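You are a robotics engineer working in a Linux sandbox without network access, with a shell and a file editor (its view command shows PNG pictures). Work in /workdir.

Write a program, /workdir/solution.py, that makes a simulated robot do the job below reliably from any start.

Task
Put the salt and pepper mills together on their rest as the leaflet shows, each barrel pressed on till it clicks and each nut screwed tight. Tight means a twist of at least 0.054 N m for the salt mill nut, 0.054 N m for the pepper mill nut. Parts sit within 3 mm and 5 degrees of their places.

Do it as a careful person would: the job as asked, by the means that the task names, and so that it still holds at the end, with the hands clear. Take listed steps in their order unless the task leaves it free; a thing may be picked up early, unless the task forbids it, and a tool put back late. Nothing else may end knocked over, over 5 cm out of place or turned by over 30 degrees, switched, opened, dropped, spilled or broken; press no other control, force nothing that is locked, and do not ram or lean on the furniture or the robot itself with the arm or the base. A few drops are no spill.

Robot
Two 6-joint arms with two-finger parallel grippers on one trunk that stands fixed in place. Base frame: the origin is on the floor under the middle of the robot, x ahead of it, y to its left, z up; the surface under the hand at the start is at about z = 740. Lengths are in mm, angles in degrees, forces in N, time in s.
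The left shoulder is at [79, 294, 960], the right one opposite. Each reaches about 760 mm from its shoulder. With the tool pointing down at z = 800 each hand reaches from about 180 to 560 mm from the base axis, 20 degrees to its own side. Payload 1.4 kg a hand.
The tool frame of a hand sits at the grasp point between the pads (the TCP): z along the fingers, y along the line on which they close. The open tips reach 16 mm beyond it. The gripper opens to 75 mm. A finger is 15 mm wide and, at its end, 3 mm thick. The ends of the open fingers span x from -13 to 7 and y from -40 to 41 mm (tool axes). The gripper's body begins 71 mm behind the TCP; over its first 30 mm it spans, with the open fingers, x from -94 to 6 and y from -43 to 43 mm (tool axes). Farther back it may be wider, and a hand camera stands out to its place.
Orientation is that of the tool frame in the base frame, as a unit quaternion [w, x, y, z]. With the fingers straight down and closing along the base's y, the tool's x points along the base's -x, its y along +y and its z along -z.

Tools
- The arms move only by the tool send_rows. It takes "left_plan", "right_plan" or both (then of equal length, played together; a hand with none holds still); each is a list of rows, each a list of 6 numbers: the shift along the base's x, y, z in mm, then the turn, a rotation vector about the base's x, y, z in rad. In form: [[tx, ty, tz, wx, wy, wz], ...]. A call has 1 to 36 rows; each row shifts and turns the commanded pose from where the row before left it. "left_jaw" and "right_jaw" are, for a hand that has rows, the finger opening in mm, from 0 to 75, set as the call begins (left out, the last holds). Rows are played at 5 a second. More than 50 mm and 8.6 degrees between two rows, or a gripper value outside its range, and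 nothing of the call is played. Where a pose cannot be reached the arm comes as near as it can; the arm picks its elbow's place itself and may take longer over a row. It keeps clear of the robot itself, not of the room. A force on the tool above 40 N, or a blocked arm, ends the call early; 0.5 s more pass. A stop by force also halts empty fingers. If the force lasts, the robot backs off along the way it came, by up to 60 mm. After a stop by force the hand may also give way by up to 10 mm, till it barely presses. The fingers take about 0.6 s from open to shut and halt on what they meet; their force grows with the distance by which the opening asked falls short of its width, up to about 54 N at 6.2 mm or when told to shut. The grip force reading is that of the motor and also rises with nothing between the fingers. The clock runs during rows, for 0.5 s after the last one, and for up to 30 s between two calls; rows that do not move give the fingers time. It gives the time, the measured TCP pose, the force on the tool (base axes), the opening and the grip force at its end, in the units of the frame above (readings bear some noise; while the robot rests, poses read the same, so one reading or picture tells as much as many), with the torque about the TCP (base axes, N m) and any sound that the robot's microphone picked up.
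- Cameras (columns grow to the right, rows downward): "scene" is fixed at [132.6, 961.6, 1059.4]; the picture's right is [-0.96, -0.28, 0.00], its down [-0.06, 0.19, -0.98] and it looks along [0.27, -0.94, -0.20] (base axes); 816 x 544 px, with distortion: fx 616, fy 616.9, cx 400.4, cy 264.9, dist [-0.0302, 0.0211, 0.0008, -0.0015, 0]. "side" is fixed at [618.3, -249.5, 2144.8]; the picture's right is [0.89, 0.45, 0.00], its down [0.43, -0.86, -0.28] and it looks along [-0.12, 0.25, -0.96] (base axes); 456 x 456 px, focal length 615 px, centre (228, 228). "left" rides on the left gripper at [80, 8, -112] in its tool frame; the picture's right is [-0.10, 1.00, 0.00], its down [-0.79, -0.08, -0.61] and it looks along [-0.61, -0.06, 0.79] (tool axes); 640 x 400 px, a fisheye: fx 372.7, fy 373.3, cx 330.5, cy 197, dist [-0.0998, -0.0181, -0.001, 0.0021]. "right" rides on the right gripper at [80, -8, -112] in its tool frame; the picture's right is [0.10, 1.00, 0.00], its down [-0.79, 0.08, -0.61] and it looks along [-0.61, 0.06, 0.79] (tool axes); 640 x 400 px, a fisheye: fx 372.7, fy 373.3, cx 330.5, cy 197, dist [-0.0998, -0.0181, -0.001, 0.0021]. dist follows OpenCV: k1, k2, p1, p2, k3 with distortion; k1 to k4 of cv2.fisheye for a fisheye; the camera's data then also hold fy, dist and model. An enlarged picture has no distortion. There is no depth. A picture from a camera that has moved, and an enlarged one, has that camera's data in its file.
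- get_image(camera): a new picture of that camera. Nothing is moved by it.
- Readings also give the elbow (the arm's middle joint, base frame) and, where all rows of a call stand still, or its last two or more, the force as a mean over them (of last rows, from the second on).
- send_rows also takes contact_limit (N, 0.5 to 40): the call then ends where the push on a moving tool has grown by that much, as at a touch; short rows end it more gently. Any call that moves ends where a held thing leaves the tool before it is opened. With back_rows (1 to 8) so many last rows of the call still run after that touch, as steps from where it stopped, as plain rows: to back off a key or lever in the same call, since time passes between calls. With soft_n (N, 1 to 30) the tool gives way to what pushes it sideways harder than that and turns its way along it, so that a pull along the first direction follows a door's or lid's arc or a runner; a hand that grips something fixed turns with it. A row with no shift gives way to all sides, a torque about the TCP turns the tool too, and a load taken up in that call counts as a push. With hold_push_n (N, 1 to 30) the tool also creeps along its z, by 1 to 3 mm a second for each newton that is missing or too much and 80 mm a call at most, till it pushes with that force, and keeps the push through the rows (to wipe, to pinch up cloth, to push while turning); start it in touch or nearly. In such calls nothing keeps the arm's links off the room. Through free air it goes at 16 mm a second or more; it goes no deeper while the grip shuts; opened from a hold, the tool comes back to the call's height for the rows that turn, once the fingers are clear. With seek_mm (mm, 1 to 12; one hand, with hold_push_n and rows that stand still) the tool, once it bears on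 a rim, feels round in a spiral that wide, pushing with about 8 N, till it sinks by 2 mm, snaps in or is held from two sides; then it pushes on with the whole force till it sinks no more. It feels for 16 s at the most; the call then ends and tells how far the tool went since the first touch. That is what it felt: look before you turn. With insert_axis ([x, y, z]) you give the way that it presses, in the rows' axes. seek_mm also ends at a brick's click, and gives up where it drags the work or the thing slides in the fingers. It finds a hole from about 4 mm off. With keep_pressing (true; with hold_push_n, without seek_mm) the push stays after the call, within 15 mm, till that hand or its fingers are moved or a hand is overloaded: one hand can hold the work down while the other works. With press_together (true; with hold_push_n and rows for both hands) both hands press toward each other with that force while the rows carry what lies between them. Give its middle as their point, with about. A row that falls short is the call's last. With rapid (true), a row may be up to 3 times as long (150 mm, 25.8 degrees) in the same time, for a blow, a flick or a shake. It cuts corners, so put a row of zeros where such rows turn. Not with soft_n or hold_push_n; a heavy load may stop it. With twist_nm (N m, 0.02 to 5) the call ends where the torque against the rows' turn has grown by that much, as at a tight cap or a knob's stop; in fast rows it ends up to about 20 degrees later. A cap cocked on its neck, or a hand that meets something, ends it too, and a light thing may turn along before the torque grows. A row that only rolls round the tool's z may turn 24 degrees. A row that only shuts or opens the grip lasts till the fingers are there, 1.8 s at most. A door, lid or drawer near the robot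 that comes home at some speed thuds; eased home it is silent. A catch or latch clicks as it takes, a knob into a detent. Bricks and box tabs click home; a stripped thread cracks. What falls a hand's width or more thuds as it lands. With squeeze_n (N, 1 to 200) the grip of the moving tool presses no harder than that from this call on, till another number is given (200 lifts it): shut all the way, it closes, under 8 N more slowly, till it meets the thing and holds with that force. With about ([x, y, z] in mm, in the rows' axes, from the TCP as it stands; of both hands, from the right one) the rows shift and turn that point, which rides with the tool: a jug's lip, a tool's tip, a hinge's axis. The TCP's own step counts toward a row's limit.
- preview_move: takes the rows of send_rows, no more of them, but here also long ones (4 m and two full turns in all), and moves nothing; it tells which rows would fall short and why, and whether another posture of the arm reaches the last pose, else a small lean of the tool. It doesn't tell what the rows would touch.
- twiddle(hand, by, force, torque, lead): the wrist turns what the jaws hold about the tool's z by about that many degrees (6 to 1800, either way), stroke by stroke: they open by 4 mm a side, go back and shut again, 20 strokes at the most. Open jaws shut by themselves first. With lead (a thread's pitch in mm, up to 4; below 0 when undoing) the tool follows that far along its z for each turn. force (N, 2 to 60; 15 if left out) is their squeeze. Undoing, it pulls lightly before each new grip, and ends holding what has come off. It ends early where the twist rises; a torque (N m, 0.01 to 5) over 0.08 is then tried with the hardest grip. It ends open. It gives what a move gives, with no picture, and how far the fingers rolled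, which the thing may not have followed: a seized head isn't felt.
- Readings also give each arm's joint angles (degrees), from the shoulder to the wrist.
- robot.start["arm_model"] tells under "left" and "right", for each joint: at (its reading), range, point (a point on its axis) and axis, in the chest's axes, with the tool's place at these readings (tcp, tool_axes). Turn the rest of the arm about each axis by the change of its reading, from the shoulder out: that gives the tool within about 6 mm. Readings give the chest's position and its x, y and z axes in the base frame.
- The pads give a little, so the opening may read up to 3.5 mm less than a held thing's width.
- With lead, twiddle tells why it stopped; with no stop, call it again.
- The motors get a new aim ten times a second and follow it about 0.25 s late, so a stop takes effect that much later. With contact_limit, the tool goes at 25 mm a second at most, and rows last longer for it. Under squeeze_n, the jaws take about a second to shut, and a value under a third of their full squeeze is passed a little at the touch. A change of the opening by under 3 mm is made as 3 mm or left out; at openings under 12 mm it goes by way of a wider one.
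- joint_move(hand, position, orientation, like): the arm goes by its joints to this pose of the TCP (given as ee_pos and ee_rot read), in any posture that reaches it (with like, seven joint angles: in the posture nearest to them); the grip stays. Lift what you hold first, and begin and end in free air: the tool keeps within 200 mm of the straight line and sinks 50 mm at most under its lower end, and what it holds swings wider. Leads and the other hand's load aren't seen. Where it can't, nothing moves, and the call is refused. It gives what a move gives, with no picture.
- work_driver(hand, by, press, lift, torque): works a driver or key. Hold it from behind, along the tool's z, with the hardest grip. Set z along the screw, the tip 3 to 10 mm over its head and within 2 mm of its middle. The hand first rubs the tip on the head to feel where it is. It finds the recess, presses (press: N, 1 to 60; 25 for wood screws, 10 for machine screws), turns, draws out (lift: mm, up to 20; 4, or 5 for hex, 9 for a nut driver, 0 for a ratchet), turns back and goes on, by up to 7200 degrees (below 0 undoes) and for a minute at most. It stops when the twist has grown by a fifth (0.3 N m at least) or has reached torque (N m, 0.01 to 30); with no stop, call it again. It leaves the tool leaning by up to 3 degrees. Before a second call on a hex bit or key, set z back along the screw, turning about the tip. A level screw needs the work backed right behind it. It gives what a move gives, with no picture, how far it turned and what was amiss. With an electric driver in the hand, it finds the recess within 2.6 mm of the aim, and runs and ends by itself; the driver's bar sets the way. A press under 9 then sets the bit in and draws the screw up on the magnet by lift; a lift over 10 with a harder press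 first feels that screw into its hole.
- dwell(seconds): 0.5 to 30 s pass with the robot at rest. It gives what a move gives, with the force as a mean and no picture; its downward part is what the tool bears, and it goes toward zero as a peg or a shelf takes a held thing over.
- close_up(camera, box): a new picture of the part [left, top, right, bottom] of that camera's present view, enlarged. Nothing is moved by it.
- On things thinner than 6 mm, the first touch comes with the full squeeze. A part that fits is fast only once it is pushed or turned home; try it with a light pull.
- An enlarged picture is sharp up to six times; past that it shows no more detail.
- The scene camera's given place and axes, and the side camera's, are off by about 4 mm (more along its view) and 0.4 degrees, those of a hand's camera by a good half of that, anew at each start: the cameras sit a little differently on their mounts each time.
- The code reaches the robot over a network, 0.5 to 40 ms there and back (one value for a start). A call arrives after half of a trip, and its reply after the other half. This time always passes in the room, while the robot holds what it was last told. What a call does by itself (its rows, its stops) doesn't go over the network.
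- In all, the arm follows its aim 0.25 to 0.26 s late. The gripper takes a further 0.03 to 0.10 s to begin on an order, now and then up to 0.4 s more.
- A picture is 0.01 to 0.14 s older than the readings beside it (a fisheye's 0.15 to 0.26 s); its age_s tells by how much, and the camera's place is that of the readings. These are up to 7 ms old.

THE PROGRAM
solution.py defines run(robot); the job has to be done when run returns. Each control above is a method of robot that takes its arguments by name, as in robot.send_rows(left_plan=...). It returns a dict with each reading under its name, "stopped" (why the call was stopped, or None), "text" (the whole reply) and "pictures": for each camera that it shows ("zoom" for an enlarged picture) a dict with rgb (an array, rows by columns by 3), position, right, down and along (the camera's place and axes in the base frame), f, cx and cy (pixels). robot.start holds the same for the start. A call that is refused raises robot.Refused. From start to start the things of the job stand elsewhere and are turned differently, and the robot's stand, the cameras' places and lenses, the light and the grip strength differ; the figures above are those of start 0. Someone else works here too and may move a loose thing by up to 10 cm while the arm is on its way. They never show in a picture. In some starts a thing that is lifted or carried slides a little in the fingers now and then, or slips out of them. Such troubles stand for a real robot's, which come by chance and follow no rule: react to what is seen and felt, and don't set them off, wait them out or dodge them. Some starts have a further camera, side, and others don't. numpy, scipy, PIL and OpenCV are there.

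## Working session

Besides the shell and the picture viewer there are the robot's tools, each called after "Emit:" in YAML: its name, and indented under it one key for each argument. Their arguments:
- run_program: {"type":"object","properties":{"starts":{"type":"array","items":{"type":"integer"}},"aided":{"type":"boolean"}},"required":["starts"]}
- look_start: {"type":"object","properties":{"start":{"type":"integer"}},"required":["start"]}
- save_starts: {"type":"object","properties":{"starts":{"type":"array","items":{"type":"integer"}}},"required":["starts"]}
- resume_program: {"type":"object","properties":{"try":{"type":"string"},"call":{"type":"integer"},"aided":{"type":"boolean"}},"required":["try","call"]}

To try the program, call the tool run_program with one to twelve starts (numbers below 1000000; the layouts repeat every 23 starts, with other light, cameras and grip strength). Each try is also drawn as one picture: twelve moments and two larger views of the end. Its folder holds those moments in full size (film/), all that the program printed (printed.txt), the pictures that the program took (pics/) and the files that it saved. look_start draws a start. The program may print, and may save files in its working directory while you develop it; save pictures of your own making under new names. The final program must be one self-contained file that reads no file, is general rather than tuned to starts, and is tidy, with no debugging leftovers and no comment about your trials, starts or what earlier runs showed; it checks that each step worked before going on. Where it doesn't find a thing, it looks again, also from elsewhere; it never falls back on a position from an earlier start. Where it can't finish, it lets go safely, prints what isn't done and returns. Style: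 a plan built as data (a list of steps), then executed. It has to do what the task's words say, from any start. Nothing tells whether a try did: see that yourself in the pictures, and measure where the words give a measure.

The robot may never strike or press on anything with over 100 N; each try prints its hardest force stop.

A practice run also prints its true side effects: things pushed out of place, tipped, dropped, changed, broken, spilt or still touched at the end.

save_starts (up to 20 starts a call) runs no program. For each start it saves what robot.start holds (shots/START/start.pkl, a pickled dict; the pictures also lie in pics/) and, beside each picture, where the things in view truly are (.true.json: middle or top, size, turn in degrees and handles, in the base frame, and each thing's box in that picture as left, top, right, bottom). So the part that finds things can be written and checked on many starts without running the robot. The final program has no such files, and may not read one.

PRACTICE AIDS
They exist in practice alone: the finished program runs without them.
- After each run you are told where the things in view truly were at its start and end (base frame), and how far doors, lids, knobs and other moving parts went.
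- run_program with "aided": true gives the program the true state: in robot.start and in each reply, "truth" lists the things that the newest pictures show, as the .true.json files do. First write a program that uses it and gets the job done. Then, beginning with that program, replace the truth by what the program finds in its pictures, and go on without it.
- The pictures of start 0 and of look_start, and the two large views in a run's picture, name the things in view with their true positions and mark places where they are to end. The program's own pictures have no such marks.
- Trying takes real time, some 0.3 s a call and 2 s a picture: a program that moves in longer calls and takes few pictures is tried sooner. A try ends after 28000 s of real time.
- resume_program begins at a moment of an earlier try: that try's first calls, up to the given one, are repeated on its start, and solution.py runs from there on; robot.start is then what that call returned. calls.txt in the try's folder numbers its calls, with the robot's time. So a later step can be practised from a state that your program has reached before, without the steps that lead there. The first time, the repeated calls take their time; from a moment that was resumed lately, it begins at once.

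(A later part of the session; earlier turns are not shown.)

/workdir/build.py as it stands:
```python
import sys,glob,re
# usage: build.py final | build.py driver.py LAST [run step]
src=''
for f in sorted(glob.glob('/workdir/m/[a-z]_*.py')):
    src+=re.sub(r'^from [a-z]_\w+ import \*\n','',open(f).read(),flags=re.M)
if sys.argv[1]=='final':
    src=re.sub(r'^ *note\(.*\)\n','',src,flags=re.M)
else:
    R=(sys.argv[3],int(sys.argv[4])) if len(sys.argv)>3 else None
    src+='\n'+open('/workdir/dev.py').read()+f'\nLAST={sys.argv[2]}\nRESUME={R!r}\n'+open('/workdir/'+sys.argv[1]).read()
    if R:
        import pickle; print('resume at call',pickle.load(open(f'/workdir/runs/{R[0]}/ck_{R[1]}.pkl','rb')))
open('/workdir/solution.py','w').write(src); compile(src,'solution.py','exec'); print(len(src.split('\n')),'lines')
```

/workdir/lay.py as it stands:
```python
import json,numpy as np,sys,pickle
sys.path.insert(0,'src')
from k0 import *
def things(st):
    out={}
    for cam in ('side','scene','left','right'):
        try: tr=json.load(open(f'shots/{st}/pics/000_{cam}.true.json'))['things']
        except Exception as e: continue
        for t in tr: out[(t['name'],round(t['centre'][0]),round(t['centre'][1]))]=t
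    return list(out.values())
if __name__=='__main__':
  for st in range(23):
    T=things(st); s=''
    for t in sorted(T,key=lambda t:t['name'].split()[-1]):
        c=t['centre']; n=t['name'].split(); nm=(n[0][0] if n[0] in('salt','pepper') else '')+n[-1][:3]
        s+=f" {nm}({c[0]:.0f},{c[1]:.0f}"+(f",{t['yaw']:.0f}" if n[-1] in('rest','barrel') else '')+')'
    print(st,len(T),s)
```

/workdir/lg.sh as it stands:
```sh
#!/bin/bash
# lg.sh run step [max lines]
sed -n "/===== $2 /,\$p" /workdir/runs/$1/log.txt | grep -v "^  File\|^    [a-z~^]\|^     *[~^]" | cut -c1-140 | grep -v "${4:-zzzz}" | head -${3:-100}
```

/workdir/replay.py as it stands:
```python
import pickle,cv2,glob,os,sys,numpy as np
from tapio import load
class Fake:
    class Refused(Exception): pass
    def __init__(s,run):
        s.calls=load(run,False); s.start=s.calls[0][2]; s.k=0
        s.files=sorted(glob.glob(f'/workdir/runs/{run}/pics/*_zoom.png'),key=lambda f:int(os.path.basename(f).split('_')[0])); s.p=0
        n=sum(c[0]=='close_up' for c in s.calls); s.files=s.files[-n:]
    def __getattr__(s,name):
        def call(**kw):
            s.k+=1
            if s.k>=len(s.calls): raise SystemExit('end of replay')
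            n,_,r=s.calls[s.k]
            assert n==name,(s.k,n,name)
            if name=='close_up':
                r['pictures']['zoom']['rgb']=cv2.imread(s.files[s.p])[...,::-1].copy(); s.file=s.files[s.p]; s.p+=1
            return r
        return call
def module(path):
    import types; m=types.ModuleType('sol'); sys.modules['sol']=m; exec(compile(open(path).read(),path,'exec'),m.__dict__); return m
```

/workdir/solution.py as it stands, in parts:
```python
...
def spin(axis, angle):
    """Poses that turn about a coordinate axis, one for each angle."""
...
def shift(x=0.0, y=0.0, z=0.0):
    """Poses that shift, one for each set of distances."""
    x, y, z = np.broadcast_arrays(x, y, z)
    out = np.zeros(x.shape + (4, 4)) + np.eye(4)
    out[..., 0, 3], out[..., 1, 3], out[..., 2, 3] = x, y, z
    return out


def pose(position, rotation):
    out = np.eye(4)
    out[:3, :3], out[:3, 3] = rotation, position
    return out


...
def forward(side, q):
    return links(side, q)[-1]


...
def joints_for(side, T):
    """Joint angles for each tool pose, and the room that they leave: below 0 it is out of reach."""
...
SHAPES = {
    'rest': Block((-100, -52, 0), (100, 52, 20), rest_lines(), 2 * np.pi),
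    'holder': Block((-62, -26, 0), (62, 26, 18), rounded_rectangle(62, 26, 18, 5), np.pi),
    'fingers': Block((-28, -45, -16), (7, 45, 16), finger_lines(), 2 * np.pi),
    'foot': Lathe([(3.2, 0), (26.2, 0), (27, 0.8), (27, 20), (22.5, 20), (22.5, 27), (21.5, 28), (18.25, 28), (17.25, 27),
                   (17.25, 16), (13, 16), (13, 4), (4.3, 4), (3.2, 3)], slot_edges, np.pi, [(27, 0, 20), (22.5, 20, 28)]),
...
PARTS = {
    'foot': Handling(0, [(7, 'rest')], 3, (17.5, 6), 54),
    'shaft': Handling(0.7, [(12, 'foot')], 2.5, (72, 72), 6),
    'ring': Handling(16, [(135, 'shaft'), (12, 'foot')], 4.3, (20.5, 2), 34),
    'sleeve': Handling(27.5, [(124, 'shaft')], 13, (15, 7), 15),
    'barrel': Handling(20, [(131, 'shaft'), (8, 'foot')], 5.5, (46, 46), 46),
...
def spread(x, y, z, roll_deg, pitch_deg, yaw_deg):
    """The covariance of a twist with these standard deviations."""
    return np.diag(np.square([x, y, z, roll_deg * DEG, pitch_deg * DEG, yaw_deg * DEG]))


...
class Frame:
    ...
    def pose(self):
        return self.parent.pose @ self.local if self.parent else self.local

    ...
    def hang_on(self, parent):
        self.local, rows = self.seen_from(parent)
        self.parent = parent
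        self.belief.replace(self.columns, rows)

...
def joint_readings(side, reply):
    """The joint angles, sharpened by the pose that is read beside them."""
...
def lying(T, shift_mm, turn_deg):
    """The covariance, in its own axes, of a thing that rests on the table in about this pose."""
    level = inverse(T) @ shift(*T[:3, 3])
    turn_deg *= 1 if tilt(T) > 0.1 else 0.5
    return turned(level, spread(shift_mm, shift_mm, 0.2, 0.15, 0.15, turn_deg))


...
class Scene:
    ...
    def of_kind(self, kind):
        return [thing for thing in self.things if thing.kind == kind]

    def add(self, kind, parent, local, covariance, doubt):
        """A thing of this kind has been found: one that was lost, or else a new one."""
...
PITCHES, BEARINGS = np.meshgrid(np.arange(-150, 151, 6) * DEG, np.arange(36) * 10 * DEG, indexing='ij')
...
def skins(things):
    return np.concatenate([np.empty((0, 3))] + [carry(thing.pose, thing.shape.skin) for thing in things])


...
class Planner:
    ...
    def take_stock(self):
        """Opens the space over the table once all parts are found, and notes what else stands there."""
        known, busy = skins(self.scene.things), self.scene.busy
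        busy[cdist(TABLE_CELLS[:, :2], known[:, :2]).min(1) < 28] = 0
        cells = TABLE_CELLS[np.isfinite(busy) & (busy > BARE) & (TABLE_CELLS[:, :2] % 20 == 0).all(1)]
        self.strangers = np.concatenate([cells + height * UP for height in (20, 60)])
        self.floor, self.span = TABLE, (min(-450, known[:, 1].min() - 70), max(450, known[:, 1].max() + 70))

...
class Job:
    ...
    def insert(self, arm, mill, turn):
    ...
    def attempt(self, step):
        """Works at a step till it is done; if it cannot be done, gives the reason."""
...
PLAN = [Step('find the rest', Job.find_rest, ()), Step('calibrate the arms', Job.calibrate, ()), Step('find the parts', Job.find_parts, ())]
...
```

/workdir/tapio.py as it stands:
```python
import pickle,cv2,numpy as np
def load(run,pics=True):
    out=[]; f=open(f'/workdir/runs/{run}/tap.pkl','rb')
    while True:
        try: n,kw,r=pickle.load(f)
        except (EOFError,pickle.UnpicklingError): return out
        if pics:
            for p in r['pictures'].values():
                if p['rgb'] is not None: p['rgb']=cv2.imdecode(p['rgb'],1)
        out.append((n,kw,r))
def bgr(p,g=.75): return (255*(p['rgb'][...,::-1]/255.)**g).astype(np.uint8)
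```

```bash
            self.scene.scan(arm, USUAL_RESTINGS)
        for arm, T in itertools.islice(self.views_round(np.array([450, 0])), 2, None):
            if not self.missing():
                break
            self.travel(arm, T)
            self.scene.scan(arm, [(kind, resting) for kind in self.missing() for resting in SHAPES[kind].restings])
        note('things', self)
        for kind, count in COUNTS.items():
            found = sorted(self.scene.of_kind(kind), key=lambda thing: -np.mean(thing.supports or [0]))
            if len(found) < count:
                raise Hopeless(f'a {kind} is not found')
            self.scene.decoys += found[count:]
        self.scene.things = [thing for thing in self.scene.things if thing not in self.scene.decoys]
        self.planner.take_stock()
        return True

    def choose_part(self, mill, kind):
        """The part of this kind that belongs to the mill: the paler one is the salt mill's."""
        pair = sorted(self.scene.of_kind(kind), key=lambda thing: np.mean(thing.tones))
        free = [thing for thing in pair if all(thing is not other.parts.get(kind) for other in self.mills.values())]
        return mill.parts.get(kind) or free[-1 if mill.name == 'salt' else 0]

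    # -- taking and setting down

    def take(self, arm, part, grasp):
        """Comes down on the part and grips it; False if it has to be planned anew."""
        planned = part.keyed_pose @ grasp
        self.travel(arm, shift(z=HOVER) @ planned, PARTS[part.kind].width + 16)
        self.see(arm, part)
        turn = part.key if part.kind == 'ring' else heading(inverse(part.pose) @ planned @ inverse(grasp))
        grasp = spin(2, turn) @ grasp
        change = step_between(planned, part.pose @ grasp)
        if np.linalg.norm(change[:3]) > 6 or np.linalg.norm(change[3:]) > 8 * DEG:
            return False
        arm.glide(shift(z=14) @ part.pose @ grasp)
        arm.rebase()
        self.see(arm, part)
        arm.glide(shift(z=3) @ part.pose @ grasp, 6)
        arm.rebase()
        arm.play([arm.joints(part.pose @ grasp)])
        arm.settle(part.pose @ grasp)
        self.grip(arm, part)
        return True

    def grip(self, arm, part):
        arm.hold(6, jaw=0, squeeze_n=32)
        note('grip', arm, part)
        if not arm.has(part):
            self.lose(part)
            raise Trouble(f'the {part.kind} is not between the fingers')
        self.unseat(part)
        part.hang_on(arm.hand)
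        at_pads = inverse(part.local) @ shift(*GRIP_POINT)
        part.loosen(turned(at_pads, spread(0.5, 3, 0.3, 2, 0.7, 0.7)))
        for along in (-8, 8):
            part.confine(arm.hand, (at_pads[2, 3] + along) * UP, 1, 0, 0.15)
        part.doubt = turned(at_pads, spread(2.5, 0.3, 2.5, 1, 5, 1))
        if part.kind == 'shaft' and arm.opening < 6.8:
            part.feel_key(arm.hand.pose[:3, 1])
        arm.held = part

    def lift(self, arm):
        """Raises the held part straight up, till it is clear of what it stood in or on."""
        part = arm.held
        own, others = skins([part]), skins(thing for thing in self.scene.things if thing is not part)
        under = others[cdist(others[:, :2], own[:, :2]).min(1) < 8]
        clear = max(under[:, 2].max(initial=0) + 14, TABLE + 28)
        if own[:, 2].min() < clear:
            arm.glide(shift(z=clear - own[:, 2].min()) @ arm.hand.pose, 8)

    def let_go(self, arm):
        arm.relax()
        arm.hold(4, jaw=arm.opening + 15)
        arm.held = None

    def lower(self, arm, pose_at, entry, bottom):
        """Lowers the held part, steering it until it is at the entry; True if it meets something above the bottom.

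        pose_at(height) is the part's way. It is counted in heights above the place where the part belongs.
        """
        part, pauses = arm.held, 0
        height = asked = self.height(part, pose_at)
        while height > bottom and asked > bottom - 14:
            off = np.linalg.norm((part.pose[:3, 3] - pose_at(height)[:3, 3])[:2])
            far = entry - height > 16 and asked - max(bottom, 0) > 20
            if entry + 0.5 < height < entry + 4 and off > 1.1 and pauses < 4:
                pauses += 1
            else:
                asked = max(bottom, 0) + 10 if far else asked - (2.5 if height < entry + 9 else 5)
            if far:
                arm.glide(pose_at(asked) @ inverse(part.local), contact_limit=9)
            else:
                arm.play([arm.joints(pose_at(asked) @ inverse(part.local))])
            height = self.height(part, pose_at)
            note('lower', arm, asked, pose_at(asked) @ inverse(part.local))
            if arm.wrench[2] > TOUCH and height - asked > 2:
                return True
            if height > entry + 0.5 or far:
                arm.rebase(0.6, arm.joints(pose_at(height) @ inverse(part.local)))
        return False

    @staticmethod
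    def height(part, pose_at):
        return part.pose[2, 3] - pose_at(0)[2, 3]

    def wiggle(self, arm, pose_at, radius, twist):
        """Rubs the held part round on what it has met, turning it to and fro; True if it sinks."""
        part = arm.held
        start = self.height(part, pose_at)
        for size in (0.5, 1):
            turns = np.linspace(0, 4 * np.pi, 17)[1:]
            path = [shift(*(size * radius * np.array([np.cos(a), np.sin(a)]))) @ pose_at(start - 5) @ spin(2, size * twist * np.sin(a / 2))
                    for a in turns]
            arm.play([arm.joints(T @ inverse(part.local)) for T in [*path, pose_at(start - 5)]])
            note('wiggle', arm, start, self.height(part, pose_at))
            if self.height(part, pose_at) < start - 2:
                return True
        return False

    def set_down(self, arm, T):
        part = arm.held
        self.travel(arm, shift(z=HOVER) @ T @ inverse(part.local))
        self.sees(arm, part)
        arm.glide(shift(z=12) @ T @ inverse(part.local))
        arm.rebase()
        self.lower(arm, lambda height: shift(z=height) @ T, 5, -1)
        self.let_go(arm)
        T = self.scene.laid(part.kind, part.pose)
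        part.reset(None, T, lying(T, 2, 2))
        part.doubt = lying(T, 8, 6)
        arm.glide(shift(z=HOVER) @ arm.hand.pose)
        self.see(arm, part)

    def put_aside(self, arm):
        """Sets the held part down at the free place that is easiest to reach."""
        stops = [stop._replace(onward=np.zeros(len(TURNS))) for stop in self.planner.free_places(arm.held)]
        self.set_down(arm, min((self.planner.best_turn(arm, stop) for stop in stops), key=lambda option: option[0])[2])

    # -- building the mills

    def seat_pose(self, mill, kind):
        """Where the part belongs, turned as its key asks."""
        guide = {'ring': 'foot', 'head': 'shaft'}.get(kind)
        T = self.rest.pose @ mill.recess @ shift(z=PARTS[kind].seat)
        return shift(*T[:3, 3]) @ spin(2, heading(mill.parts[guide].keyed_pose) if guide else 0.0)

    def on_mill(self, mill, point):
        return np.linalg.norm((point - self.seat_pose(mill, 'foot')[:3, 3])[:2]) < 40

    def standing(self, mill):
        return [self.rest, *mill.parts.values()]

    def goal(self, mill, kind):
        handling, T = PARTS[kind], self.seat_pose(mill, kind)
        onward = np.zeros(len(TURNS))
        motions = shift(z=np.array([0.5, 1]) * (handling.entries[0][0] + LOOK_ABOVE - handling.slides))
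        if kind in ('ring', 'head'):
            onward[np.abs(wrap(BEARINGS[0], SHAPES[kind].key_period)) > 0.01] = np.inf
        if kind == 'foot':
            out = min((T[:3, 3] - shoulder(side) for side in SIDES), key=np.linalg.norm)
            onward = (wrap(BEARINGS[0] - np.arctan2(out[1], out[0]), np.pi) / (40 * DEG)) ** 2
        if kind == 'nut':
            motions = [motions[-1], *swung(T[:3, 3], -FIRST_STROKE * np.array([1 / 3, 2 / 3, 1]))]
        return Place(shift(z=handling.slides) @ T, motions, self.standing(mill), onward)

    def on_axis(self, mill, part, guide, turn, height):
        """The upright pose of the part at a height above its seat, on the axis of the guide."""
        seat = self.seat_pose(mill, part.kind)
        axis = self.rest.pose @ mill.recess if guide == 'rest' else mill.parts[guide].pose
        place = axis[:3, 3] + axis[:3, 2] * (seat[2, 3] + height - axis[2, 3]) / axis[2, 2]
        if part.kind in ('ring', 'head'):
            turn += wrap(heading(seat) - part.key - turn, part.shape.key_period)
        return shift(*place) @ spin(2, turn)

    def line_up(self, arm, mill, guide, turn, height):
        """Brings the held part over the guide, by pictures that show both."""
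        part = arm.held
        for _ in range(3):
            around = carry(part.pose, box_corners((-28, -28, -42), (28, 28, min(55, part.shape.height))))
            seen, _ = self.scene.look(arm, part, self.rest if guide == 'rest' else mill.parts[guide], frame=around)
            if seen is False:
                self.see(arm, part)
            T = self.on_axis(mill, part, guide, turn, height) @ inverse(part.local)
            note('line_up', arm, T, part)
            miss = step_between(T @ part.local, part.pose)
            if np.linalg.norm(miss[:2]) < 2.5 and np.linalg.norm(miss[3:]) < 3 * DEG:
                return
            arm.glide(T, 4)
            arm.rebase()

    def insert(self, arm, mill, turn):
        part = arm.held
        entries, slides = PARTS[part.kind].entries, PARTS[part.kind].slides
        top = entries[0][0] + LOOK_ABOVE
        self.travel(arm, self.on_axis(mill, part, entries[0][1], turn, top + 6) @ inverse(part.local))
        if part.kind == 'foot':
            self.see(arm, self.rest)
        arm.clicked = False
        for (entry, guide), (next_entry, next_guide) in itertools.pairwise([*entries, (None, None)]):
            self.line_up(arm, mill, guide, turn, top if guide == entries[0][1] else entry + 9)

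            def pose_at(height):
                return self.on_axis(mill, part, guide, turn, height)

            bottom = next_entry + 11 if next_guide else slides - 2.5 if part.kind == 'sleeve' else -1
            while self.lower(arm, pose_at, entry, bottom) and self.height(part, pose_at) > slides:
                twist = {'ring': 6 * DEG, 'head': 16 * DEG}.get(part.kind, 0)
                if not self.wiggle(arm, pose_at, 3, twist):
                    raise Trouble(f'the {part.kind} is held up {self.height(part, pose_at):.0f} mm above its seat')
        note('met', arm, self.height(part, pose_at))
        if part.kind == 'nut':
            self.swing(arm, part.pose[:3, 3], arm.hand.pose, FIRST_STROKE, 3)
        mill.latched |= part.kind == 'barrel' and arm.clicked
        height = self.height(part, pose_at) if part.kind in ('barrel', 'nut') else 0.0
        self.let_go(arm)
        self.seat(mill, part, max(height, 0))
        arm.glide(shift(z=22) @ arm.hand.pose)
        self.see(arm, part)
        note('seated', self, mill, part)
        if top > 40:
            arm.glide(shift(z=top - 32) @ arm.hand.pose, 20)

    def seat(self, mill, part, height=0.0):
        """From now on the part is taken to be in the mill, at this height above its seat."""
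        base = mill.parts.get('foot', self.rest)
        local = mill.recess if base is self.rest else shift(z=PARTS[part.kind].seat + height)
        local = local @ spin(2, heading(inverse(base.pose @ local) @ part.pose))
        play = 0.6 if base is self.rest else 0.3
        part.reset(base, local, spread(play, play, 0.5 + bool(height), 0.4, 0.4, 0))
        part.doubt = spread(play + 0.3, play + 0.3, 4, 2, 2, 0)
        mill.parts[part.kind] = part

    def unseat(self, part):
        for mill in self.mills.values():
            if mill.parts.get(part.kind) is part:
                del mill.parts[part.kind]

    def above_seat(self, mill, kind):
        """How far the part was last seen above its seat; infinite if it is not on the mill's axis."""
        if kind not in mill.parts:
            return np.inf
        T = inverse(self.seat_pose(mill, kind)) @ mill.parts[kind].pose
        return T[2, 3] if np.hypot(*T[:2, 3]) < 4.5 and tilt(T) < 4.5 * DEG else np.inf

    def fit_part(self, mill, kind):
        """Does one leg of a part's way; True once it is in the mill."""
        mill = self.mills[mill]
        allowed = PARTS[kind].slides if kind in ('barrel', 'nut') else 2.4
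        if self.above_seat(mill, kind) < allowed:
            return True
        part, goal = self.choose_part(mill, kind), self.goal(mill, kind)
        arm = next((arm for arm in self.arms if arm.held is part), None)
        if arm is None:
            origin = Place(part.keyed_pose, [shift(z=HOVER)], [part.parent] if part.parent else [], None)
            if kind in mill.parts:
                origin = goal._replace(pose=part.keyed_pose)
            arm, grasp = self.planner.plan(part, origin, goal)
            if not self.take(arm, part, grasp):
                return False
        self.lift(arm)
        if not self.sees(arm, part):
            self.put_aside(arm)
            return False
        place, T = self.planner.choose_place(arm, goal)
        if place is goal:
            self.insert(arm, mill, heading(T))
        else:
            self.set_down(arm, T)
        return self.above_seat(mill, kind) < allowed

    def press_barrel(self, mill):
        """Presses on the barrel's rim with both fingertips, harder and harder, till it clicks."""
        mill = self.mills[mill]
        if mill.latched:
            return True
        barrel = mill.parts['barrel']
        rim = barrel.shape.height * UP[None]
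        arm, T = self.planner.presser(carry(barrel.pose, rim)[0], RIM_OPENING, self.standing(mill))
        on_barrel = inverse(barrel.pose) @ T
        self.travel(arm, shift(z=60) @ T, RIM_OPENING)
        self.see(arm, barrel)
        arm.glide(shift(z=10) @ barrel.pose @ on_barrel)
        arm.rebase()
        self.see(arm, barrel)
        T = barrel.pose @ on_barrel
        arm.glide(shift(z=4) @ T, 4)
        arm.settle(shift(z=4) @ T, FINGERTIP)
        arm.glide(T, 4)
        arm.clicked = False
        for force in (5, 10, 15, 20, 25, 30, 35):
            arm.move([arm.joints(T, down(force))], 6)
            note('press', force, arm.miss(T, FINGERTIP), arm.wrench)
            if arm.clicked:
                break
        mill.latched = arm.clicked
        arm.move([arm.joints(T)], 20, still=0)
        arm.glide(shift(z=25) @ T)
        self.seat(mill, barrel)
        self.see(arm, barrel)
        note('seated', self, mill, barrel)
        arm.glide(shift(z=60) @ T)
        return mill.latched

    def swing(self, arm, centre, T, angle, push=0.0, step=7.5 * DEG, **options):
        """Swings the hand from the pose T clockwise round the upright line through the centre, pushing down."""
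        count = int(abs(angle) / step) + 1
        angles = np.linspace(0, -angle, count + 1)
        arm.play([arm.joints(P, down(push)) for P in swung(centre, np.r_[angles, -angle]) @ T], **options)
        note('swing', angle / DEG, arm.miss(swung(centre, -angle) @ T), tw(step_between(swung(centre, -angle) @ T, arm.hand.pose))[3:], arm.wrench)

    def tighten_nut(self, mill):
        mill = self.mills[mill]
        nut = mill.parts['nut']
        arm, T, angle = self.planner.stroke(nut, self.standing(mill))
        offset = shift(*-nut.pose[:3, 3]) @ T
        self.travel(arm, shift(z=25) @ T, 36)
        self.see(arm, nut)
        arm.glide(shift(*nut.pose[:3, 3]) @ offset, 6)
        for _ in range(STROKES):
            centre = nut.pose[:3, 3]
            T = shift(*centre) @ offset
            arm.settle(T)
            arm.hold(6, jaw=0, squeeze_n=12)
            note('gripped', arm.opening, arm.miss(T))
            self.swing(arm, centre, T, angle, 4)
            self.let_go(arm)
            self.swing(arm, centre, swung(centre, -angle) @ T, -angle, step=15 * DEG, rapid=True)
            arm.rebase()
            nut.loosen(spread(0.2, 0.2, 1, 0.2, 0.2, 0))
            self.scene.look(arm, nut, mill.parts['head'])
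            note('gap', (inverse(mill.parts['head'].pose) @ nut.pose)[:3, 3].round(2).tolist())
        arm.glide(shift(z=25) @ arm.hand.pose)
        return True

    # -- troubles

    def recover(self):
        """Takes the load off the hands, sees what they still hold, and finds again what was lost."""
        for arm in self.arms:
            if not arm.parked:
                arm.relax()
                arm.hold(2)
                if arm.held and not arm.has(arm.held):
                    self.lose(arm.held)
                    arm.held = None
                if arm.held:
                    self.lift(arm)
                elif not arm.jaw:
                    self.let_go(arm)
        while self.scene.lost:
            for arm in self.arms:
                if arm.held:
                    self.put_aside(arm)
            self.seek(self.scene.lost[0])

    def attempt(self, step):
        """Works at a step till it is done; if it cannot be done, gives the reason."""
        reason, troubled = 'it did not come out right', False
        for _ in range(ATTEMPTS):
            try:
                if troubled:
                    self.recover()
                troubled = False
                if step.action(self, *step.arguments):
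                    return None
            except Hopeless as end:
                return str(end)
            except Trouble as trouble:
                note('TROUBLE', trouble)
                reason, troubled = str(trouble), True
        return reason

    def clear_hands(self):
        for arm in self.arms:
            if arm.held:
                self.put_aside(arm)
            if not arm.parked:
                self.park(arm)
        return True


FIRST_STROKE = 90 * DEG
STROKES = 8
Step = namedtuple('Step', 'words action arguments')
MILLS = ('salt', 'pepper')
FINISHES = {'barrel': ('press home', Job.press_barrel), 'nut': ('tighten', Job.tighten_nut)}
PLAN = [Step('find the rest', Job.find_rest, ()), Step('calibrate the arms', Job.calibrate, ()), Step('find the parts', Job.find_parts, ())]
for kind, mill in itertools.product(PARTS, MILLS):
    PLAN.append(Step(f"fit the {mill} mill's {kind}", Job.fit_part, (mill, kind)))
    if kind in FINISHES:
        PLAN.append(Step(f"{FINISHES[kind][0]} the {mill} mill's {kind}", FINISHES[kind][1], (mill,)))
PLAN.append(Step('take the hands away', Job.clear_hands, ()))


def run(robot):
    job = Job(robot)
    for number, step in enumerate(PLAN):
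        reason = job.attempt(step)
        if reason:
            job.attempt(PLAN[-1])
            print(f'Stopped because {reason}. Not done:', '; '.join(step.words for step in PLAN[number:-1]))
            return
    print('Both mills are put together.')
E
python3 - <<'E'
import re
def sub(f,a,b,n=1):
    s=open(f).read(); assert s.count(a)==n,(f,a,s.count(a)); open(f,'w').write(s.replace(a,b))
sub('/workdir/m/a_geometry.py','''    """A move or a check did not come out as planned."""
''','''    """A move or a check did not come out as planned."""


class Hopeless(Exception):
    """Trying again would not help."""
''')
sub('/workdir/dev.py',"part,arm,g,c1,c,n=a;","part,arm,g,c1,c=a;")
sub('/workdir/dev.py'," total {c:.1f} stops {n}')"," total {c:.1f}')")
sub('/workdir/dev.py',"""n=pickle.load(f); Tap(robot,n); return Un(f).load()""","""n=pickle.load(f); Tap(robot,n); job=Un(f).load()
    for o,d in [(job.scene,dict(lost=[],decoys=[]))]+[(a,dict(jaw=50)) for a in job.arms]+[(m,dict(latched=False)) for m in job.mills.values()]:
        for k,v in d.items(): o.__dict__.setdefault(k,v)
    return job""")
E
cat > x2.py <<'E'
def run(robot):
    t0=time.time(); first=0
    if RESUME: job=restore(robot,f'/workdir/runs/{RESUME[0]}/ck_{RESUME[1]}.pkl'); first=RESUME[1]
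    else: job=Job(Tap(robot))
    try:
        for k,step in list(enumerate(PLAN))[first:LAST]:
            checkpoint(job,k); log('=====',k,step.words,f'clock {STATE["tap"].clock:.0f} real {time.time()-t0:.0f} cpu {time.process_time():.0f}')
            reason=job.attempt(step)
            if reason: print('FAIL',k,step.words,reason); log('FAIL',reason); break
        else: checkpoint(job,k+1); log('===== end',k+1); print('DONE')
    except Exception as e:
        log(traceback.format_exc()[-1200:]); print('CRASH',k,step.words,repr(e))
    print(f'real {time.time()-t0:.0f}',STATE['tap'].n,'calls; troubles',STATE.get('troubles',0))
E
sed -i "s/^def note(tag,\*a):/def note(tag,*a):\n    if tag=='TROUBLE': STATE['troubles']=STATE.get('troubles',0)+1/" dev.py
python3 build.py x2.py 15 018_start10 11; pip list 2>/dev/null | grep -i -E "flake|lint|ruff"
```

```text
resume at call 407
2202 lines
```

```bash
cd /workdir; cat > mock.py <<'E'
# kinematic dry run of the plan on the true layouts: no pictures, no contacts
import sys,os,pickle,time,numpy as np
from replay import module
from lay import things
m=module('/workdir/solution.py')
from scipy.spatial.transform import Rotation
class Mock:
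    class Refused(Exception): pass
    def __init__(s,st):
        s.start=pickle.load(open(f'/workdir/shots/{st}/start.pkl','rb')); s.r=dict(s.start,stopped=None,text='click',pictures={}); s.rows=0; s.calls=0
        s.T={side:m.forward(side,m.joint_readings(side,s.start)) for side in m.SIDES}; s.width=20
    def send_rows(s,**kw):
        s.calls+=1
        for side in m.SIDES:
            if f'{side}_plan' not in kw: continue
            k=3 if kw.get('rapid') else 1
            for row in kw[f'{side}_plan']:
                s.rows+=1
                if np.linalg.norm(row[:3])>50*k or np.linalg.norm(row[3:])>.15*k: raise s.Refused(str(row))
                s.T[side]=m.pose(s.T[side][:3,3]+row[:3],Rotation.from_rotvec(row[3:]).as_matrix()@s.T[side][:3,:3])
            T=s.T[side]; q,room=m.joints_for(side,T)
            s.r=dict(s.r); s.r[f'{side}_joint angles']=np.insert(np.degrees(q),2,0); s.r[f'{side}_ee_pos']=T[:3,3]; s.r[f'{side}_ee_rot']=np.roll(Rotation.from_matrix(T[:3,:3]).as_quat(),1)
            if f'{side}_jaw' in kw: s.r[f'{side}_opening']=kw[f'{side}_jaw'] or s.width
        return s.r
def setup(st,quiet=True):
    robot=Mock(st); job=m.Job(robot); sc=job.scene; T=things(st); rng=np.random.default_rng(st)
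    sc.look=lambda arm,*t,**k:[True]*len(t)
    for t in T:
        kind=t['name'].split()[-1]
        if kind not in m.SHAPES: continue
        c=t['centre']; P=m.shift(c[0],c[1],740)@m.spin(2,np.radians(t['yaw']))@m.SHAPES[kind].restings[kind=='barrel']
        if kind=='shaft': P=m.shift(c[0],c[1],753)
        x=sc.add(kind,None,P,m.lying(P,1,1),m.lying(P,8,6)); x.tones=[float('salt' in t['name'])]
    a,b=[x.pose[:3,3] for x in sc.of_kind('shaft')]
    h=sc.add('holder',None,m.shift(*((a+b)/2-[0,0,13]))@m.spin(2,np.arctan2(*(a-b)[1::-1])),m.spread(1,1,1,1,1,1),m.spread(1,1,1,1,1,1))
    for x in sc.of_kind('shaft'): x.hang_on(h)
    for kind in m.PARTS:
        while len(sc.of_kind(kind))<2:
            p=np.r_[rng.uniform(300,650),rng.uniform(-350,350),740]
            if np.linalg.norm(m.skins(sc.things)[:,:2]-p[:2],axis=1).min()>50:
                x=sc.add(kind,None,m.shift(*p)@m.SHAPES[kind].restings[kind=='barrel'],m.spread(1,1,1,1,1,1),m.spread(1,1,1,1,1,1)); x.tones=[0.5]
    sc.busy[:]=0; job.planner.take_stock()
    g=m.Job.grip
    def grip(arm,part): robot.width=m.PARTS[part.kind].width-1; g(job,arm,part)
    job.grip=grip
    return robot,job
if __name__=='__main__':
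    for st in map(int,sys.argv[1].split(',')):
        robot,job=setup(st); out=[]; t0=time.time()
        def note(tag,*a):
            if tag=='plan': out.append(f'{a[0].kind[:3]}:{a[1].side[0]}{m.PITCHES[tuple(a[2])]/m.DEG:.0f}/{a[4]:.0f}')
            if tag=='place' and not a[1]: out.append('STOP')
            if tag=='stroke': out.append(f'[{a[0][0]}{a[1]:.0f} {a[3]}]')
            if tag=='TROUBLE': out.append(f'<<{a[0]}>>')
        m.note=note
        for step in m.PLAN[3:]:
            r=job.attempt(step)
            if r: out.append('FAIL '+step.words); break
        print(st,f'{time.time()-t0:.0f}s {robot.calls}c',' '.join(out),flush=True)
E
OMP_NUM_THREADS=1 timeout 500 python3 mock.py 10,1
```

```text
10 11s 592c foo:r18/0 foo:r18/0 sha:r24/0 sha:r24/0 rin:r54/8 rin:l54/6 sle:r-24/2 sle:r-24/1 bar:r-42/2 bar:l-48/2 col:l30/0 col:r48/11 hea:r-12/0 hea:l48/3 nut:r30/3 [r-12 230] nut:r24/2 [r-6 230]
1 20s 597c foo:l18/0 foo:l30/0 sha:l72/17 sha:r54/4 rin:l54/5 rin:r54/4 sle:l48/2 sle:l48/2 bar:l126/9 STOP bar:l114/9 STOP bar:l60/2 bar:r60/2 col:l30/0 col:l42/1 hea:l30/1 hea:l42/2 nut:r54/27 [r54 90] nut:r36/3 [r42 100] <<no free path is found for the right arm>> [r42 100] <<no free path is found for the right arm>> [r42 100] <<no free path is found for the right arm>> [r42 100] <<no free path is found for the right arm>> [r42 100] <<no free path is found for the right arm>> [r42 100] <<no free path is found for the right arm>> [r42 100] <<no free path is found for the right arm>> [r42 100] <<no free path is found for the right arm>> [r42 100] <<no free path is found for the right arm>> [r42 100] <<no free path is found for the right arm>> FAIL tighten the pepper mill's nut
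```

```bash
cd /workdir; python3 build.py x2.py 99 018_start10 11
```

```text
resume at call 407
2202 lines
```

Emit:
resume_program:
  try: "018_start10"
  call: 407

```text
start 10: the program ran to its end; ended at 740 s after 249 calls; force stops 0; side effects: salt barrel is still touched; picture: runs/020_start10/film.png
truly, at the start (base frame, mm): mill rest middle [337.0, -176.0, 750.0], turned 26.0 degrees; salt mill foot middle [463.0, -462.0, 754.0], turned -66.0 degrees; salt mill shaft middle [560.0, -413.0, 828.0], turned -117.0 degrees; salt burr ring middle [518.0, 41.0, 751.0], turned 118.0 degrees; spacer sleeve middle [487.0, -309.0, 751.0], turned 134.0 degrees; guide collar middle [726.0, -389.0, 749.0], turned -156.0 degrees; salt mill head middle [338.0, -19.0, 758.0], turned 6.0 degrees; pepper mill foot middle [433.0, -21.0, 754.0], turned 83.0 degrees; pepper mill shaft middle [589.0, -356.0, 828.0], turned -92.0 degrees; pepper burr ring middle [617.0, -99.0, 751.0], turned 92.0 degrees; spacer sleeve middle [597.0, -526.0, 751.0], turned 38.0 degrees; guide collar middle [608.0, 72.0, 749.0], turned 81.0 degrees; pepper mill head middle [561.0, 156.0, 758.0], turned 153.0 degrees; salt mill barrel middle [384.0, 211.0, 766.0], turned -132.0 degrees; salt mill nut middle [379.0, -345.0, 749.0], turned -153.0 degrees; pepper mill barrel middle [523.0, -149.0, 766.0], turned 128.0 degrees
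truly, at the end (base frame, mm): mill rest middle [337.0, -176.0, 750.0], turned 26.0 degrees; salt mill foot middle [288.0, -189.0, 767.0], turned 19.0 degrees; salt mill shaft middle [288.0, -189.0, 829.0], turned -40.0 degrees; salt burr ring middle [288.0, -188.0, 780.0], turned -161.0 degrees; spacer sleeve middle [288.0, -189.0, 792.0], turned -65.0 degrees; guide collar middle [726.0, -389.0, 749.0], turned -156.0 degrees; salt mill head middle [338.0, -19.0, 758.0], turned 6.0 degrees; pepper mill foot middle [379.0, -145.0, 767.0], turned 30.0 degrees; pepper mill shaft middle [379.0, -144.0, 829.0], turned -41.0 degrees; pepper burr ring middle [379.0, -145.0, 780.0], turned 30.0 degrees; spacer sleeve middle [379.0, -144.0, 792.0], turned 126.0 degrees; guide collar middle [608.0, 72.0, 749.0], turned 81.0 degrees; pepper mill head middle [561.0, 156.0, 758.0], turned 153.0 degrees; salt mill barrel middle [284.0, -187.0, 849.0], turned -90.0 degrees; salt mill nut middle [379.0, -345.0, 749.0], turned -153.0 degrees; pepper mill barrel middle [523.0, -149.0, 766.0], turned 128.0 degrees
FAIL 11 fit the salt mill's barrel no free path is found for the right arm
real 882 656 calls; troubles 10
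```

```bash
cd /workdir; ./lg.sh 020_start10 11 110
```

```text
[407] ===== 11 fit the salt mill's barrel clock 0 real 0 cpu 1
[407] PLAN barrel at [383.4 217.2 766.2] right pitch -42 bearing 180 pick 0.7 total 1.9
[409] v1 r see barrel 0.79 s16 n244 d[ 5.1 -2.   0.3 -0.1 -0.3] 
[411] v2 r see barrel 0.73 s1 n313 d[ 0.7 -0.1 -0.   0.  -0.1] 
[417] grip barrel 44.2 force [-0.4 -0.3  0.5] pads on part [ 0.6  0.8 45.3]
[419] v3 r see barrel 0.66 s0 n274 d[ 0.1 -0.   0.5  0.3 -0.3] 
[419] place 1.1386337151646024 True [ 292.1 -184.2  778.4]
[422] v4 r see rest 0.94 s1 n93 d[-0.3 -0.8 -0.4 -0.2  0.1] 
[422] v4 r see barrel 0.68 s0 n266 d[ 0.1 -0.  -0.2 -0.  -0.1] 
[422] v4 r see shaft 0.23 s4 n253 d[ 0.3 -0.5  0.1 -0.1 -0.2] 
[422] line_up miss [0.8 1.  4.8] turn [-0.1  0.2 -0. ]
[423]   lower 152.8 miss [-0.   0.4 -0. ] F [ 0.5  0.8 -0.4]
[424]   lower 147.8 miss [-0.2  0.3  0.5] F [-1.   0.4 -1.3]
[425]   lower 142.8 miss [ 0.4 -1.   0.1] F [1.  0.2 0.4]
[426]   lower 137.8 miss [ 0.8 -0.9 -0. ] F [-1.6  0.1 -0.4]
[427]   lower 135.3 miss [-0.5 -0.7  0.1] F [ 0.2  0.5 -0.5]
[428]   lower 132.8 miss [ 0.2 -0.6  0.4] F [ 0.2 -0.7 -0.4]
[429]   lower 130.3 miss [-0.1 -0.5 -1. ] F [ 0.1 -0.2 -0.9]
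[430]   lower 127.8 miss [-0.8 -0.4 -0.7] F [-0.2 -1.1  0.4]
[431]   lower 125.3 miss [-0.6 -0.3 -0.2] F [ 1.  -1.5  0.4]
[432]   lower 122.8 miss [-0.7 -0.4 -0.5] F [-0.1 -0.1 -0.1]
[433]   lower 120.3 miss [-0.6 -0.3 -0.7] F [-0.4  0.  -0.4]
[434]   lower 117.8 miss [ 0.1 -0.4 -0.9] F [ 0.3 -0.1 -0.1]
[435]   lower 115.3 miss [-0.4 -0.4 -1. ] F [ 0.9 -0.2 -1.1]
[436]   lower 29.0 miss [-1.5 -0.3 -1.1] F [ 0.  -0.3  0.8]
[437]   lower 26.5 miss [-1.7 -0.1 -1.6] F [-0.6 -0.4  0.2]
[438]   lower 24.0 miss [-0.8 -0.2 -0.7] F [ 0.7 -0.9 -0.3]
[439]   lower 21.5 miss [-0.3 -0.3 -0.6] F [-0.4  0.5 -0.1]
[440]   lower 19.0 miss [-0.5 -0.1 -1.4] F [-1.1  0.1 -1. ]
[441] v5 r see barrel 0.73 s0 n259 d[ 0.2  0.  -0.1  0.  -0.2] 
[441] line_up miss [-0.1  0.4  0.6] turn [-0.   0.2  0.3]
[442]   lower 12.6 miss [-0.8  0.3 -1.1] F [ 0.2 -0.1 -0.6]
[443]   lower 10.1 miss [ 0.2  0.  -0.7] F [-0.4 -0.1 -1. ]
[444]   lower 7.6 miss [ 0.4 -0.2  1.2] F [1.7 0.  1.6]
[445]   lower 5.1 miss [0.4 0.6 2.1] F [ 0.6 -1.4  2.4]
[446]   lower 2.6 miss [0.2 0.8 4.3] F [-0.1 -1.9  3.7]
[447]   lower 0.1 miss [0.2 1.8 6.4] F [-1.2 -2.7  5.6]
[448]   wiggle 6.5 -> 6.6 [ 1.  -2.7  3.4]
[449]   wiggle 6.5 -> 6.2 [ 0.3 -2.   4.6]
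[449] TROUBLE the barrel is held up 6 mm above its seat
[454] v6 r see rest 0.82 s7 n101 d[-1.   0.2 -1.1 -0.1 -0.1] 
[454] v6 r see barrel 0.76 s0 n288 d[ 0.4 -1.5 -0.2 -2.4 -0.5] MOVED
[454] place 1.2637036324120356 True [ 291.4 -184.1  778.4]
[456] v7 r see rest 0.90 s1 n83 d[-0.4 -0.7 -0.6 -0.1  0.1] 
[456] v7 r see barrel 0.74 s0 n290 d[-0.2  0.2 -0.1  0.1  0.1] 
[456] line_up miss [-2.3  0.9  1.1] turn [ 0.1  1.1 -0.2]
[457]   lower 149.1 miss [1.3 0.1 1.8] F [ 1.1  0.6 -0.8]
[458]   lower 144.1 miss [-0.   0.3  1.5] F [-0.9  1.6 -0.1]
[459]   lower 139.1 miss [-0.8  0.1  1.5] F [-0.5  1.1 -0.1]
[460]   lower 134.1 miss [0.4 0.1 1.2] F [ 0.6 -1.3  0. ]
[461]   lower 131.6 miss [ 0.4 -0.   1.8] F [ 0.2 -0.2 -0.1]
[462]   lower 129.1 miss [-0.4  0.2  1.2] F [ 0.   0.9 -0.1]
[463]   lower 126.6 miss [ 0.1 -0.1  1.5] F [-0.9  1.5 -0.4]
[464]   lower 124.1 miss [0.4 0.  1.3] F [1.6 0.3 0.5]
[465]   lower 121.6 miss [-0.5  0.2  1.9] F [-0.1 -0.4 -0.8]
[466]   lower 119.1 miss [ 0.7 -0.1  1.9] F [ 0.7 -0.4  0.1]
[467]   lower 116.6 miss [ 0.5 -0.1  1.9] F [-0.3  0.3 -1.1]
[468]   lower 114.1 miss [ 0.3 -0.1  1.4] F [ 0.   0.6 -0.4]
[469]   lower 111.6 miss [ 0.2 -0.1  1. ] F [-0.7  0.2 -0.8]
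[470]   lower 29.0 miss [ 0.7 -0.5  1.6] F [-0.5  0.5 -0.6]
[471]   lower 26.5 miss [-0.4 -0.2  0.8] F [ 0.7 -0.3 -1.2]
[472]   lower 24.0 miss [ 0.2 -0.4  0.4] F [-0.2 -0.2 -0.1]
[473]   lower 21.5 miss [ 0.7 -0.4  0.6] F [ 0.2 -0.4  0.1]
[474]   lower 19.0 miss [ 0.9 -0.5  0.9] F [ 0.3  0.3 -0.3]
[475]   lower 16.5 miss [-0.9 -0.3  0.6] F [-0.7 -0.2 -0.4]
[476] v8 r see barrel 0.76 s0 n281 d[-0.2  0.2 -0.   0.1  0.1] 
[476] line_up miss [-0.6  0.3  0.1] turn [0.1 0.1 0. ]
[477]   lower 12.1 miss [-0.2  0.2  0.9] F [-0.3  0.  -0.6]
[478]   lower 9.6 miss [-0.6 -0.1  0.8] F [0.1 0.4 0.5]
[479]   lower 7.1 miss [ 1.1 -0.3  0.9] F [-0.3 -0.2  1. ]
[480]   lower 4.6 miss [0.9 0.  2.8] F [-0.6 -1.6  1.5]
[481]   lower 2.1 miss [0.8 0.5 4.9] F [ 0.3 -1.5  2.9]
[482]   lower -0.4 miss [0.5 1.1 7. ] F [-0.9 -1.8  3.4]
[483]   lower -2.9 miss [-0.   2.6  9.2] F [-0.9 -1.9  3.7]
[484]   lower -5.4 miss [-0.1  4.2 11.3] F [-1.9 -3.6  5.9]
[485]   wiggle 5.9 -> 6.5 [-0.7 -0.4  1.5]
[486]   wiggle 5.9 -> 6.8 [-0.2 -1.1  2.5]
[486] TROUBLE the barrel is held up 7 mm above its seat
[491] v9 r see rest 0.80 s3 n97 d[ 0.3 -0.6 -0.6 -0.3 -0.1] 
[491] v9 r see barrel 0.78 s1 n297 d[ 0.4 -2.6 -0.1 -3.6 -0.6] MOVED
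[491] place 1.4593828385293437 True [ 291.4 -184.   778.4]
[493] v10 r see barrel 0.78 s0 n286 d[ 0.   0.  -0.1  0.  -0. ] 
[493] line_up miss [-1.6 -0.6  2.1] turn [-0.5  0.5 -0. ]
[494]   lower 150.1 miss [ 0.7 -0.7  2.1] F [ 1.5  0.  -0.3]
[495]   lower 145.1 miss [ 0.6 -0.8  1.7] F [ 0.3  0.8 -0.3]
[496]   lower 140.1 miss [ 0.2 -0.3  1.7] F [ 0.1 -0.5 -0.2]
[497]   lower 135.1 miss [-0.4  0.   2.2] F [-0.1 -0.4 -0.2]
[498]   lower 132.6 miss [0.1 0.  2.4] F [ 0.8  0.4 -0.9]
[499]   lower 130.1 miss [-0.6  0.1  1.1] F [-0.3 -1.  -0.2]
[500]   lower 127.6 miss [-0.1  0.   2. ] F [-0.8  0.3 -1.2]
[501]   lower 125.1 miss [-0.2 -0.   2.4] F [-0.2 -0.3  0.4]
[502]   lower 122.6 miss [0.1 0.  1.9] F [-1.2 -0.3 -0.3]
[503]   lower 120.1 miss [-0.3  0.1  2. ] F [ 0.   0.  -0.5]
[504]   lower 117.6 miss [-0.7  0.2  2. ] F [ 0.5  0.4 -0.1]
[505]   lower 115.1 miss [0.2 0.2 1.7] F [0. 0. 0.]
[506]   lower 112.6 miss [ 0.6 -0.1  1.8] F [ 0.6 -0.7 -1.6]
[507]   lower 29.0 miss [0.9 0.5 1.9] F [-0.7  0.   0.4]
[508]   lower 26.5 miss [-1.6  0.9  1.3] F [-0.4 -0.4  0.1]
[509]   lower 24.0 miss [-1.4  0.7  2. ] F [-0.1 -0.1 -0.6]
[510]   lower 21.5 miss [-1.5  0.9  1.6] F [-0.9  0.4  0.1]
[511]   lower 19.0 miss [-0.1  0.6  2.1] F [ 0.4 -0.4  0.8]
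[512]   lower 16.5 miss [-0.4  0.5  1.3] F [ 0.2  0.6 -0.2]
[513] v11 r see barrel 0.78 s0 n274 d[-0.  0. -0.  0.  0.] 
[513] line_up miss [-0.1  1.1  0.8] turn [0.3 0.2 0.1]
[514]   lower 12.8 miss [-0.5  0.8  1.6] F [0.8 0.4 0.8]
[515]   lower 10.3 miss [-0.1  0.2  1.7] F [0.4 0.5 0. ]
[516]   lower 7.8 miss [0.8 0.1 2.5] F [ 0.1  0.9 -0.1]
[517]   lower 5.3 miss [0.7 0.3 3. ] F [-0.1  0.5  0.8]
[518]   lower 2.8 miss [0.8 0.3 4.8] F [ 0.2 -0.6  1.4]
[519]   lower 0.3 miss [0.6 0.8 6.7] F [-1.  -2.5  3.6]
```

```bash
cd /workdir; ./lg.sh 020_start10 11 400 " lower " | tail -n +28; tail -5 runs/020_start10/calls.txt
```

```text
[491] v9 r see rest 0.80 s3 n97 d[ 0.3 -0.6 -0.6 -0.3 -0.1] 
[491] v9 r see barrel 0.78 s1 n297 d[ 0.4 -2.6 -0.1 -3.6 -0.6] MOVED
[491] place 1.4593828385293437 True [ 291.4 -184.   778.4]
[493] v10 r see barrel 0.78 s0 n286 d[ 0.   0.  -0.1  0.  -0. ] 
[493] line_up miss [-1.6 -0.6  2.1] turn [-0.5  0.5 -0. ]
[513] v11 r see barrel 0.78 s0 n274 d[-0.  0. -0.  0.  0.] 
[513] line_up miss [-0.1  1.1  0.8] turn [0.3 0.2 0.1]
[523]   wiggle 5.9 -> 7.2 [ 0.5 -1.1  0.9]
[524]   wiggle 5.9 -> 7.3 [0.8 0.  0.9]
[524] TROUBLE the barrel is held up 7 mm above its seat
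[528] v12 r see rest 0.78 s4 n94 d[-0.2 -0.5 -0.8 -0.3 -0. ] 
[528] v12 r see barrel 0.81 s0 n291 d[ 0.3 -2.2 -0.2 -3.2 -0.5] MOVED
[528] place 1.6779992793670917 True [ 291.4 -184.   778.4]
[530] v13 r see barrel 0.71 s0 n271 d[-0.  -0.1 -0.1 -0.  -0. ] 
[530] line_up miss [-3.3  0.8  4.6] turn [-0.4  0.9  0.1]
[532] v14 r see barrel 0.73 s0 n273 d[-0.  -0.  -0.1 -0.   0. ] 
[532] line_up miss [-0.5 -0.6  3.5] turn [-0.5 -0.2  0.1]
[552] v15 r see barrel 0.78 s0 n258 d[-0.  0. -0.  0.  0.] 
[552] line_up miss [0.8 0.9 0.6] turn [ 0.1  0.  -0.2]
[565]   wiggle 6.3 -> 6.7 [-0.6  0.4  0.5]
[566]   wiggle 6.3 -> 7.0 [ 0.8 -0.6  1. ]
[566] TROUBLE the barrel is held up 7 mm above its seat
[571] v16 r see rest 0.71 s4 n95 d[ 0.6 -0.5 -0.7 -0.4 -0.1] 
[571] v16 r see barrel 0.77 s0 n291 d[ 0.3 -1.7 -0.2 -2.4 -0.4] MOVED
[571] place 1.8977727351679277 True [ 291.4 -184.   778.4]
[573] v17 r see barrel 0.74 s0 n264 d[ 0.  -0.1 -0.  -0.  -0. ] 
[573] line_up miss [-3.  -0.1  3.7] turn [-0.4  0.7 -0.1]
[575] v18 r see barrel 0.73 s0 n264 d[ 0. -0. -0. -0. -0.] 
[575] line_up miss [-0.5 -0.3  2.1] turn [-0.5 -0.2 -0.1]
[595] v19 r see barrel 0.72 s0 n253 d[ 0.  0. -0.  0. -0.] 
[595] line_up miss [-0.1  0.6 -0.2] turn [ 0.1  0.2 -0.1]
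[605]   wiggle 6.1 -> 6.7 [-0.4 -1.2  1.9]
[606]   wiggle 6.1 -> 6.8 [-0.4 -0.5  2.3]
[606] TROUBLE the barrel is held up 7 mm above its seat
[611] v20 r see rest 0.66 s1 n86 d[-0.1  0.  -0.5 -0.2  0. ] 
[611] v20 r see barrel 0.72 s0 n274 d[ 0.4 -2.  -0.2 -2.8 -0.5] MOVED
[611] place 2.2084026063717754 True [ 291.4 -184.   778.4]
[613] v21 r see barrel 0.68 s0 n235 d[-0.  -0.1 -0.  -0.1  0. ] 
[613] line_up miss [-1.4 -0.7  3.5] turn [-0.4  0.1  0.3]
[633] v22 r see barrel 0.69 s0 n228 d[ 0. -0. -0. -0. -0.] 
[633] line_up miss [ 1.2 -0.1  0.9] turn [ 0.1  0.1 -0.2]
[641]   wiggle 6.2 -> 6.9 [ 1.1 -1.7  1.3]
[642]   wiggle 6.2 -> 6.8 [ 0.2 -1.3  1.2]
[642] TROUBLE the barrel is held up 7 mm above its seat
[647] v23 r see rest 0.71 s5 n75 d[-0.7 -0.8 -0.3 -0.3  0.1] 
[647] v23 r see barrel 0.74 s0 n275 d[ 0.  -1.  -0.1 -1.2 -0. ] MOVED
[647] place 2.300370079749743 True [ 291.4 -184.   778.4]
[647] TROUBLE no free path is found for the right arm
[650] v24 r see barrel 0.73 s0 n272 d[-0.   0.1 -0.1  0.   0. ] 
[650] place 2.299051507372061 True [ 291.4 -184.   778.4]
[650] TROUBLE no free path is found for the right arm
[653] v25 r see barrel 0.74 s0 n275 d[-0.   0.1 -0.   0.   0. ] 
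[653] place 2.2987495321942624 True [ 291.4 -184.   778.4]
[653] TROUBLE no free path is found for the right arm
[656] v26 r see barrel 0.75 s0 n280 d[-0.  0. -0.  0.  0.] 
[656] place 2.298650031402638 True [ 291.4 -184.   778.4]
[656] TROUBLE no free path is found for the right arm
[656] FAIL no free path is found for the right arm
652 737.4 s send_rows
653 737.4 s close_up
654 738.7 s send_rows
655 739.6 s send_rows
656 739.7 s close_up
```

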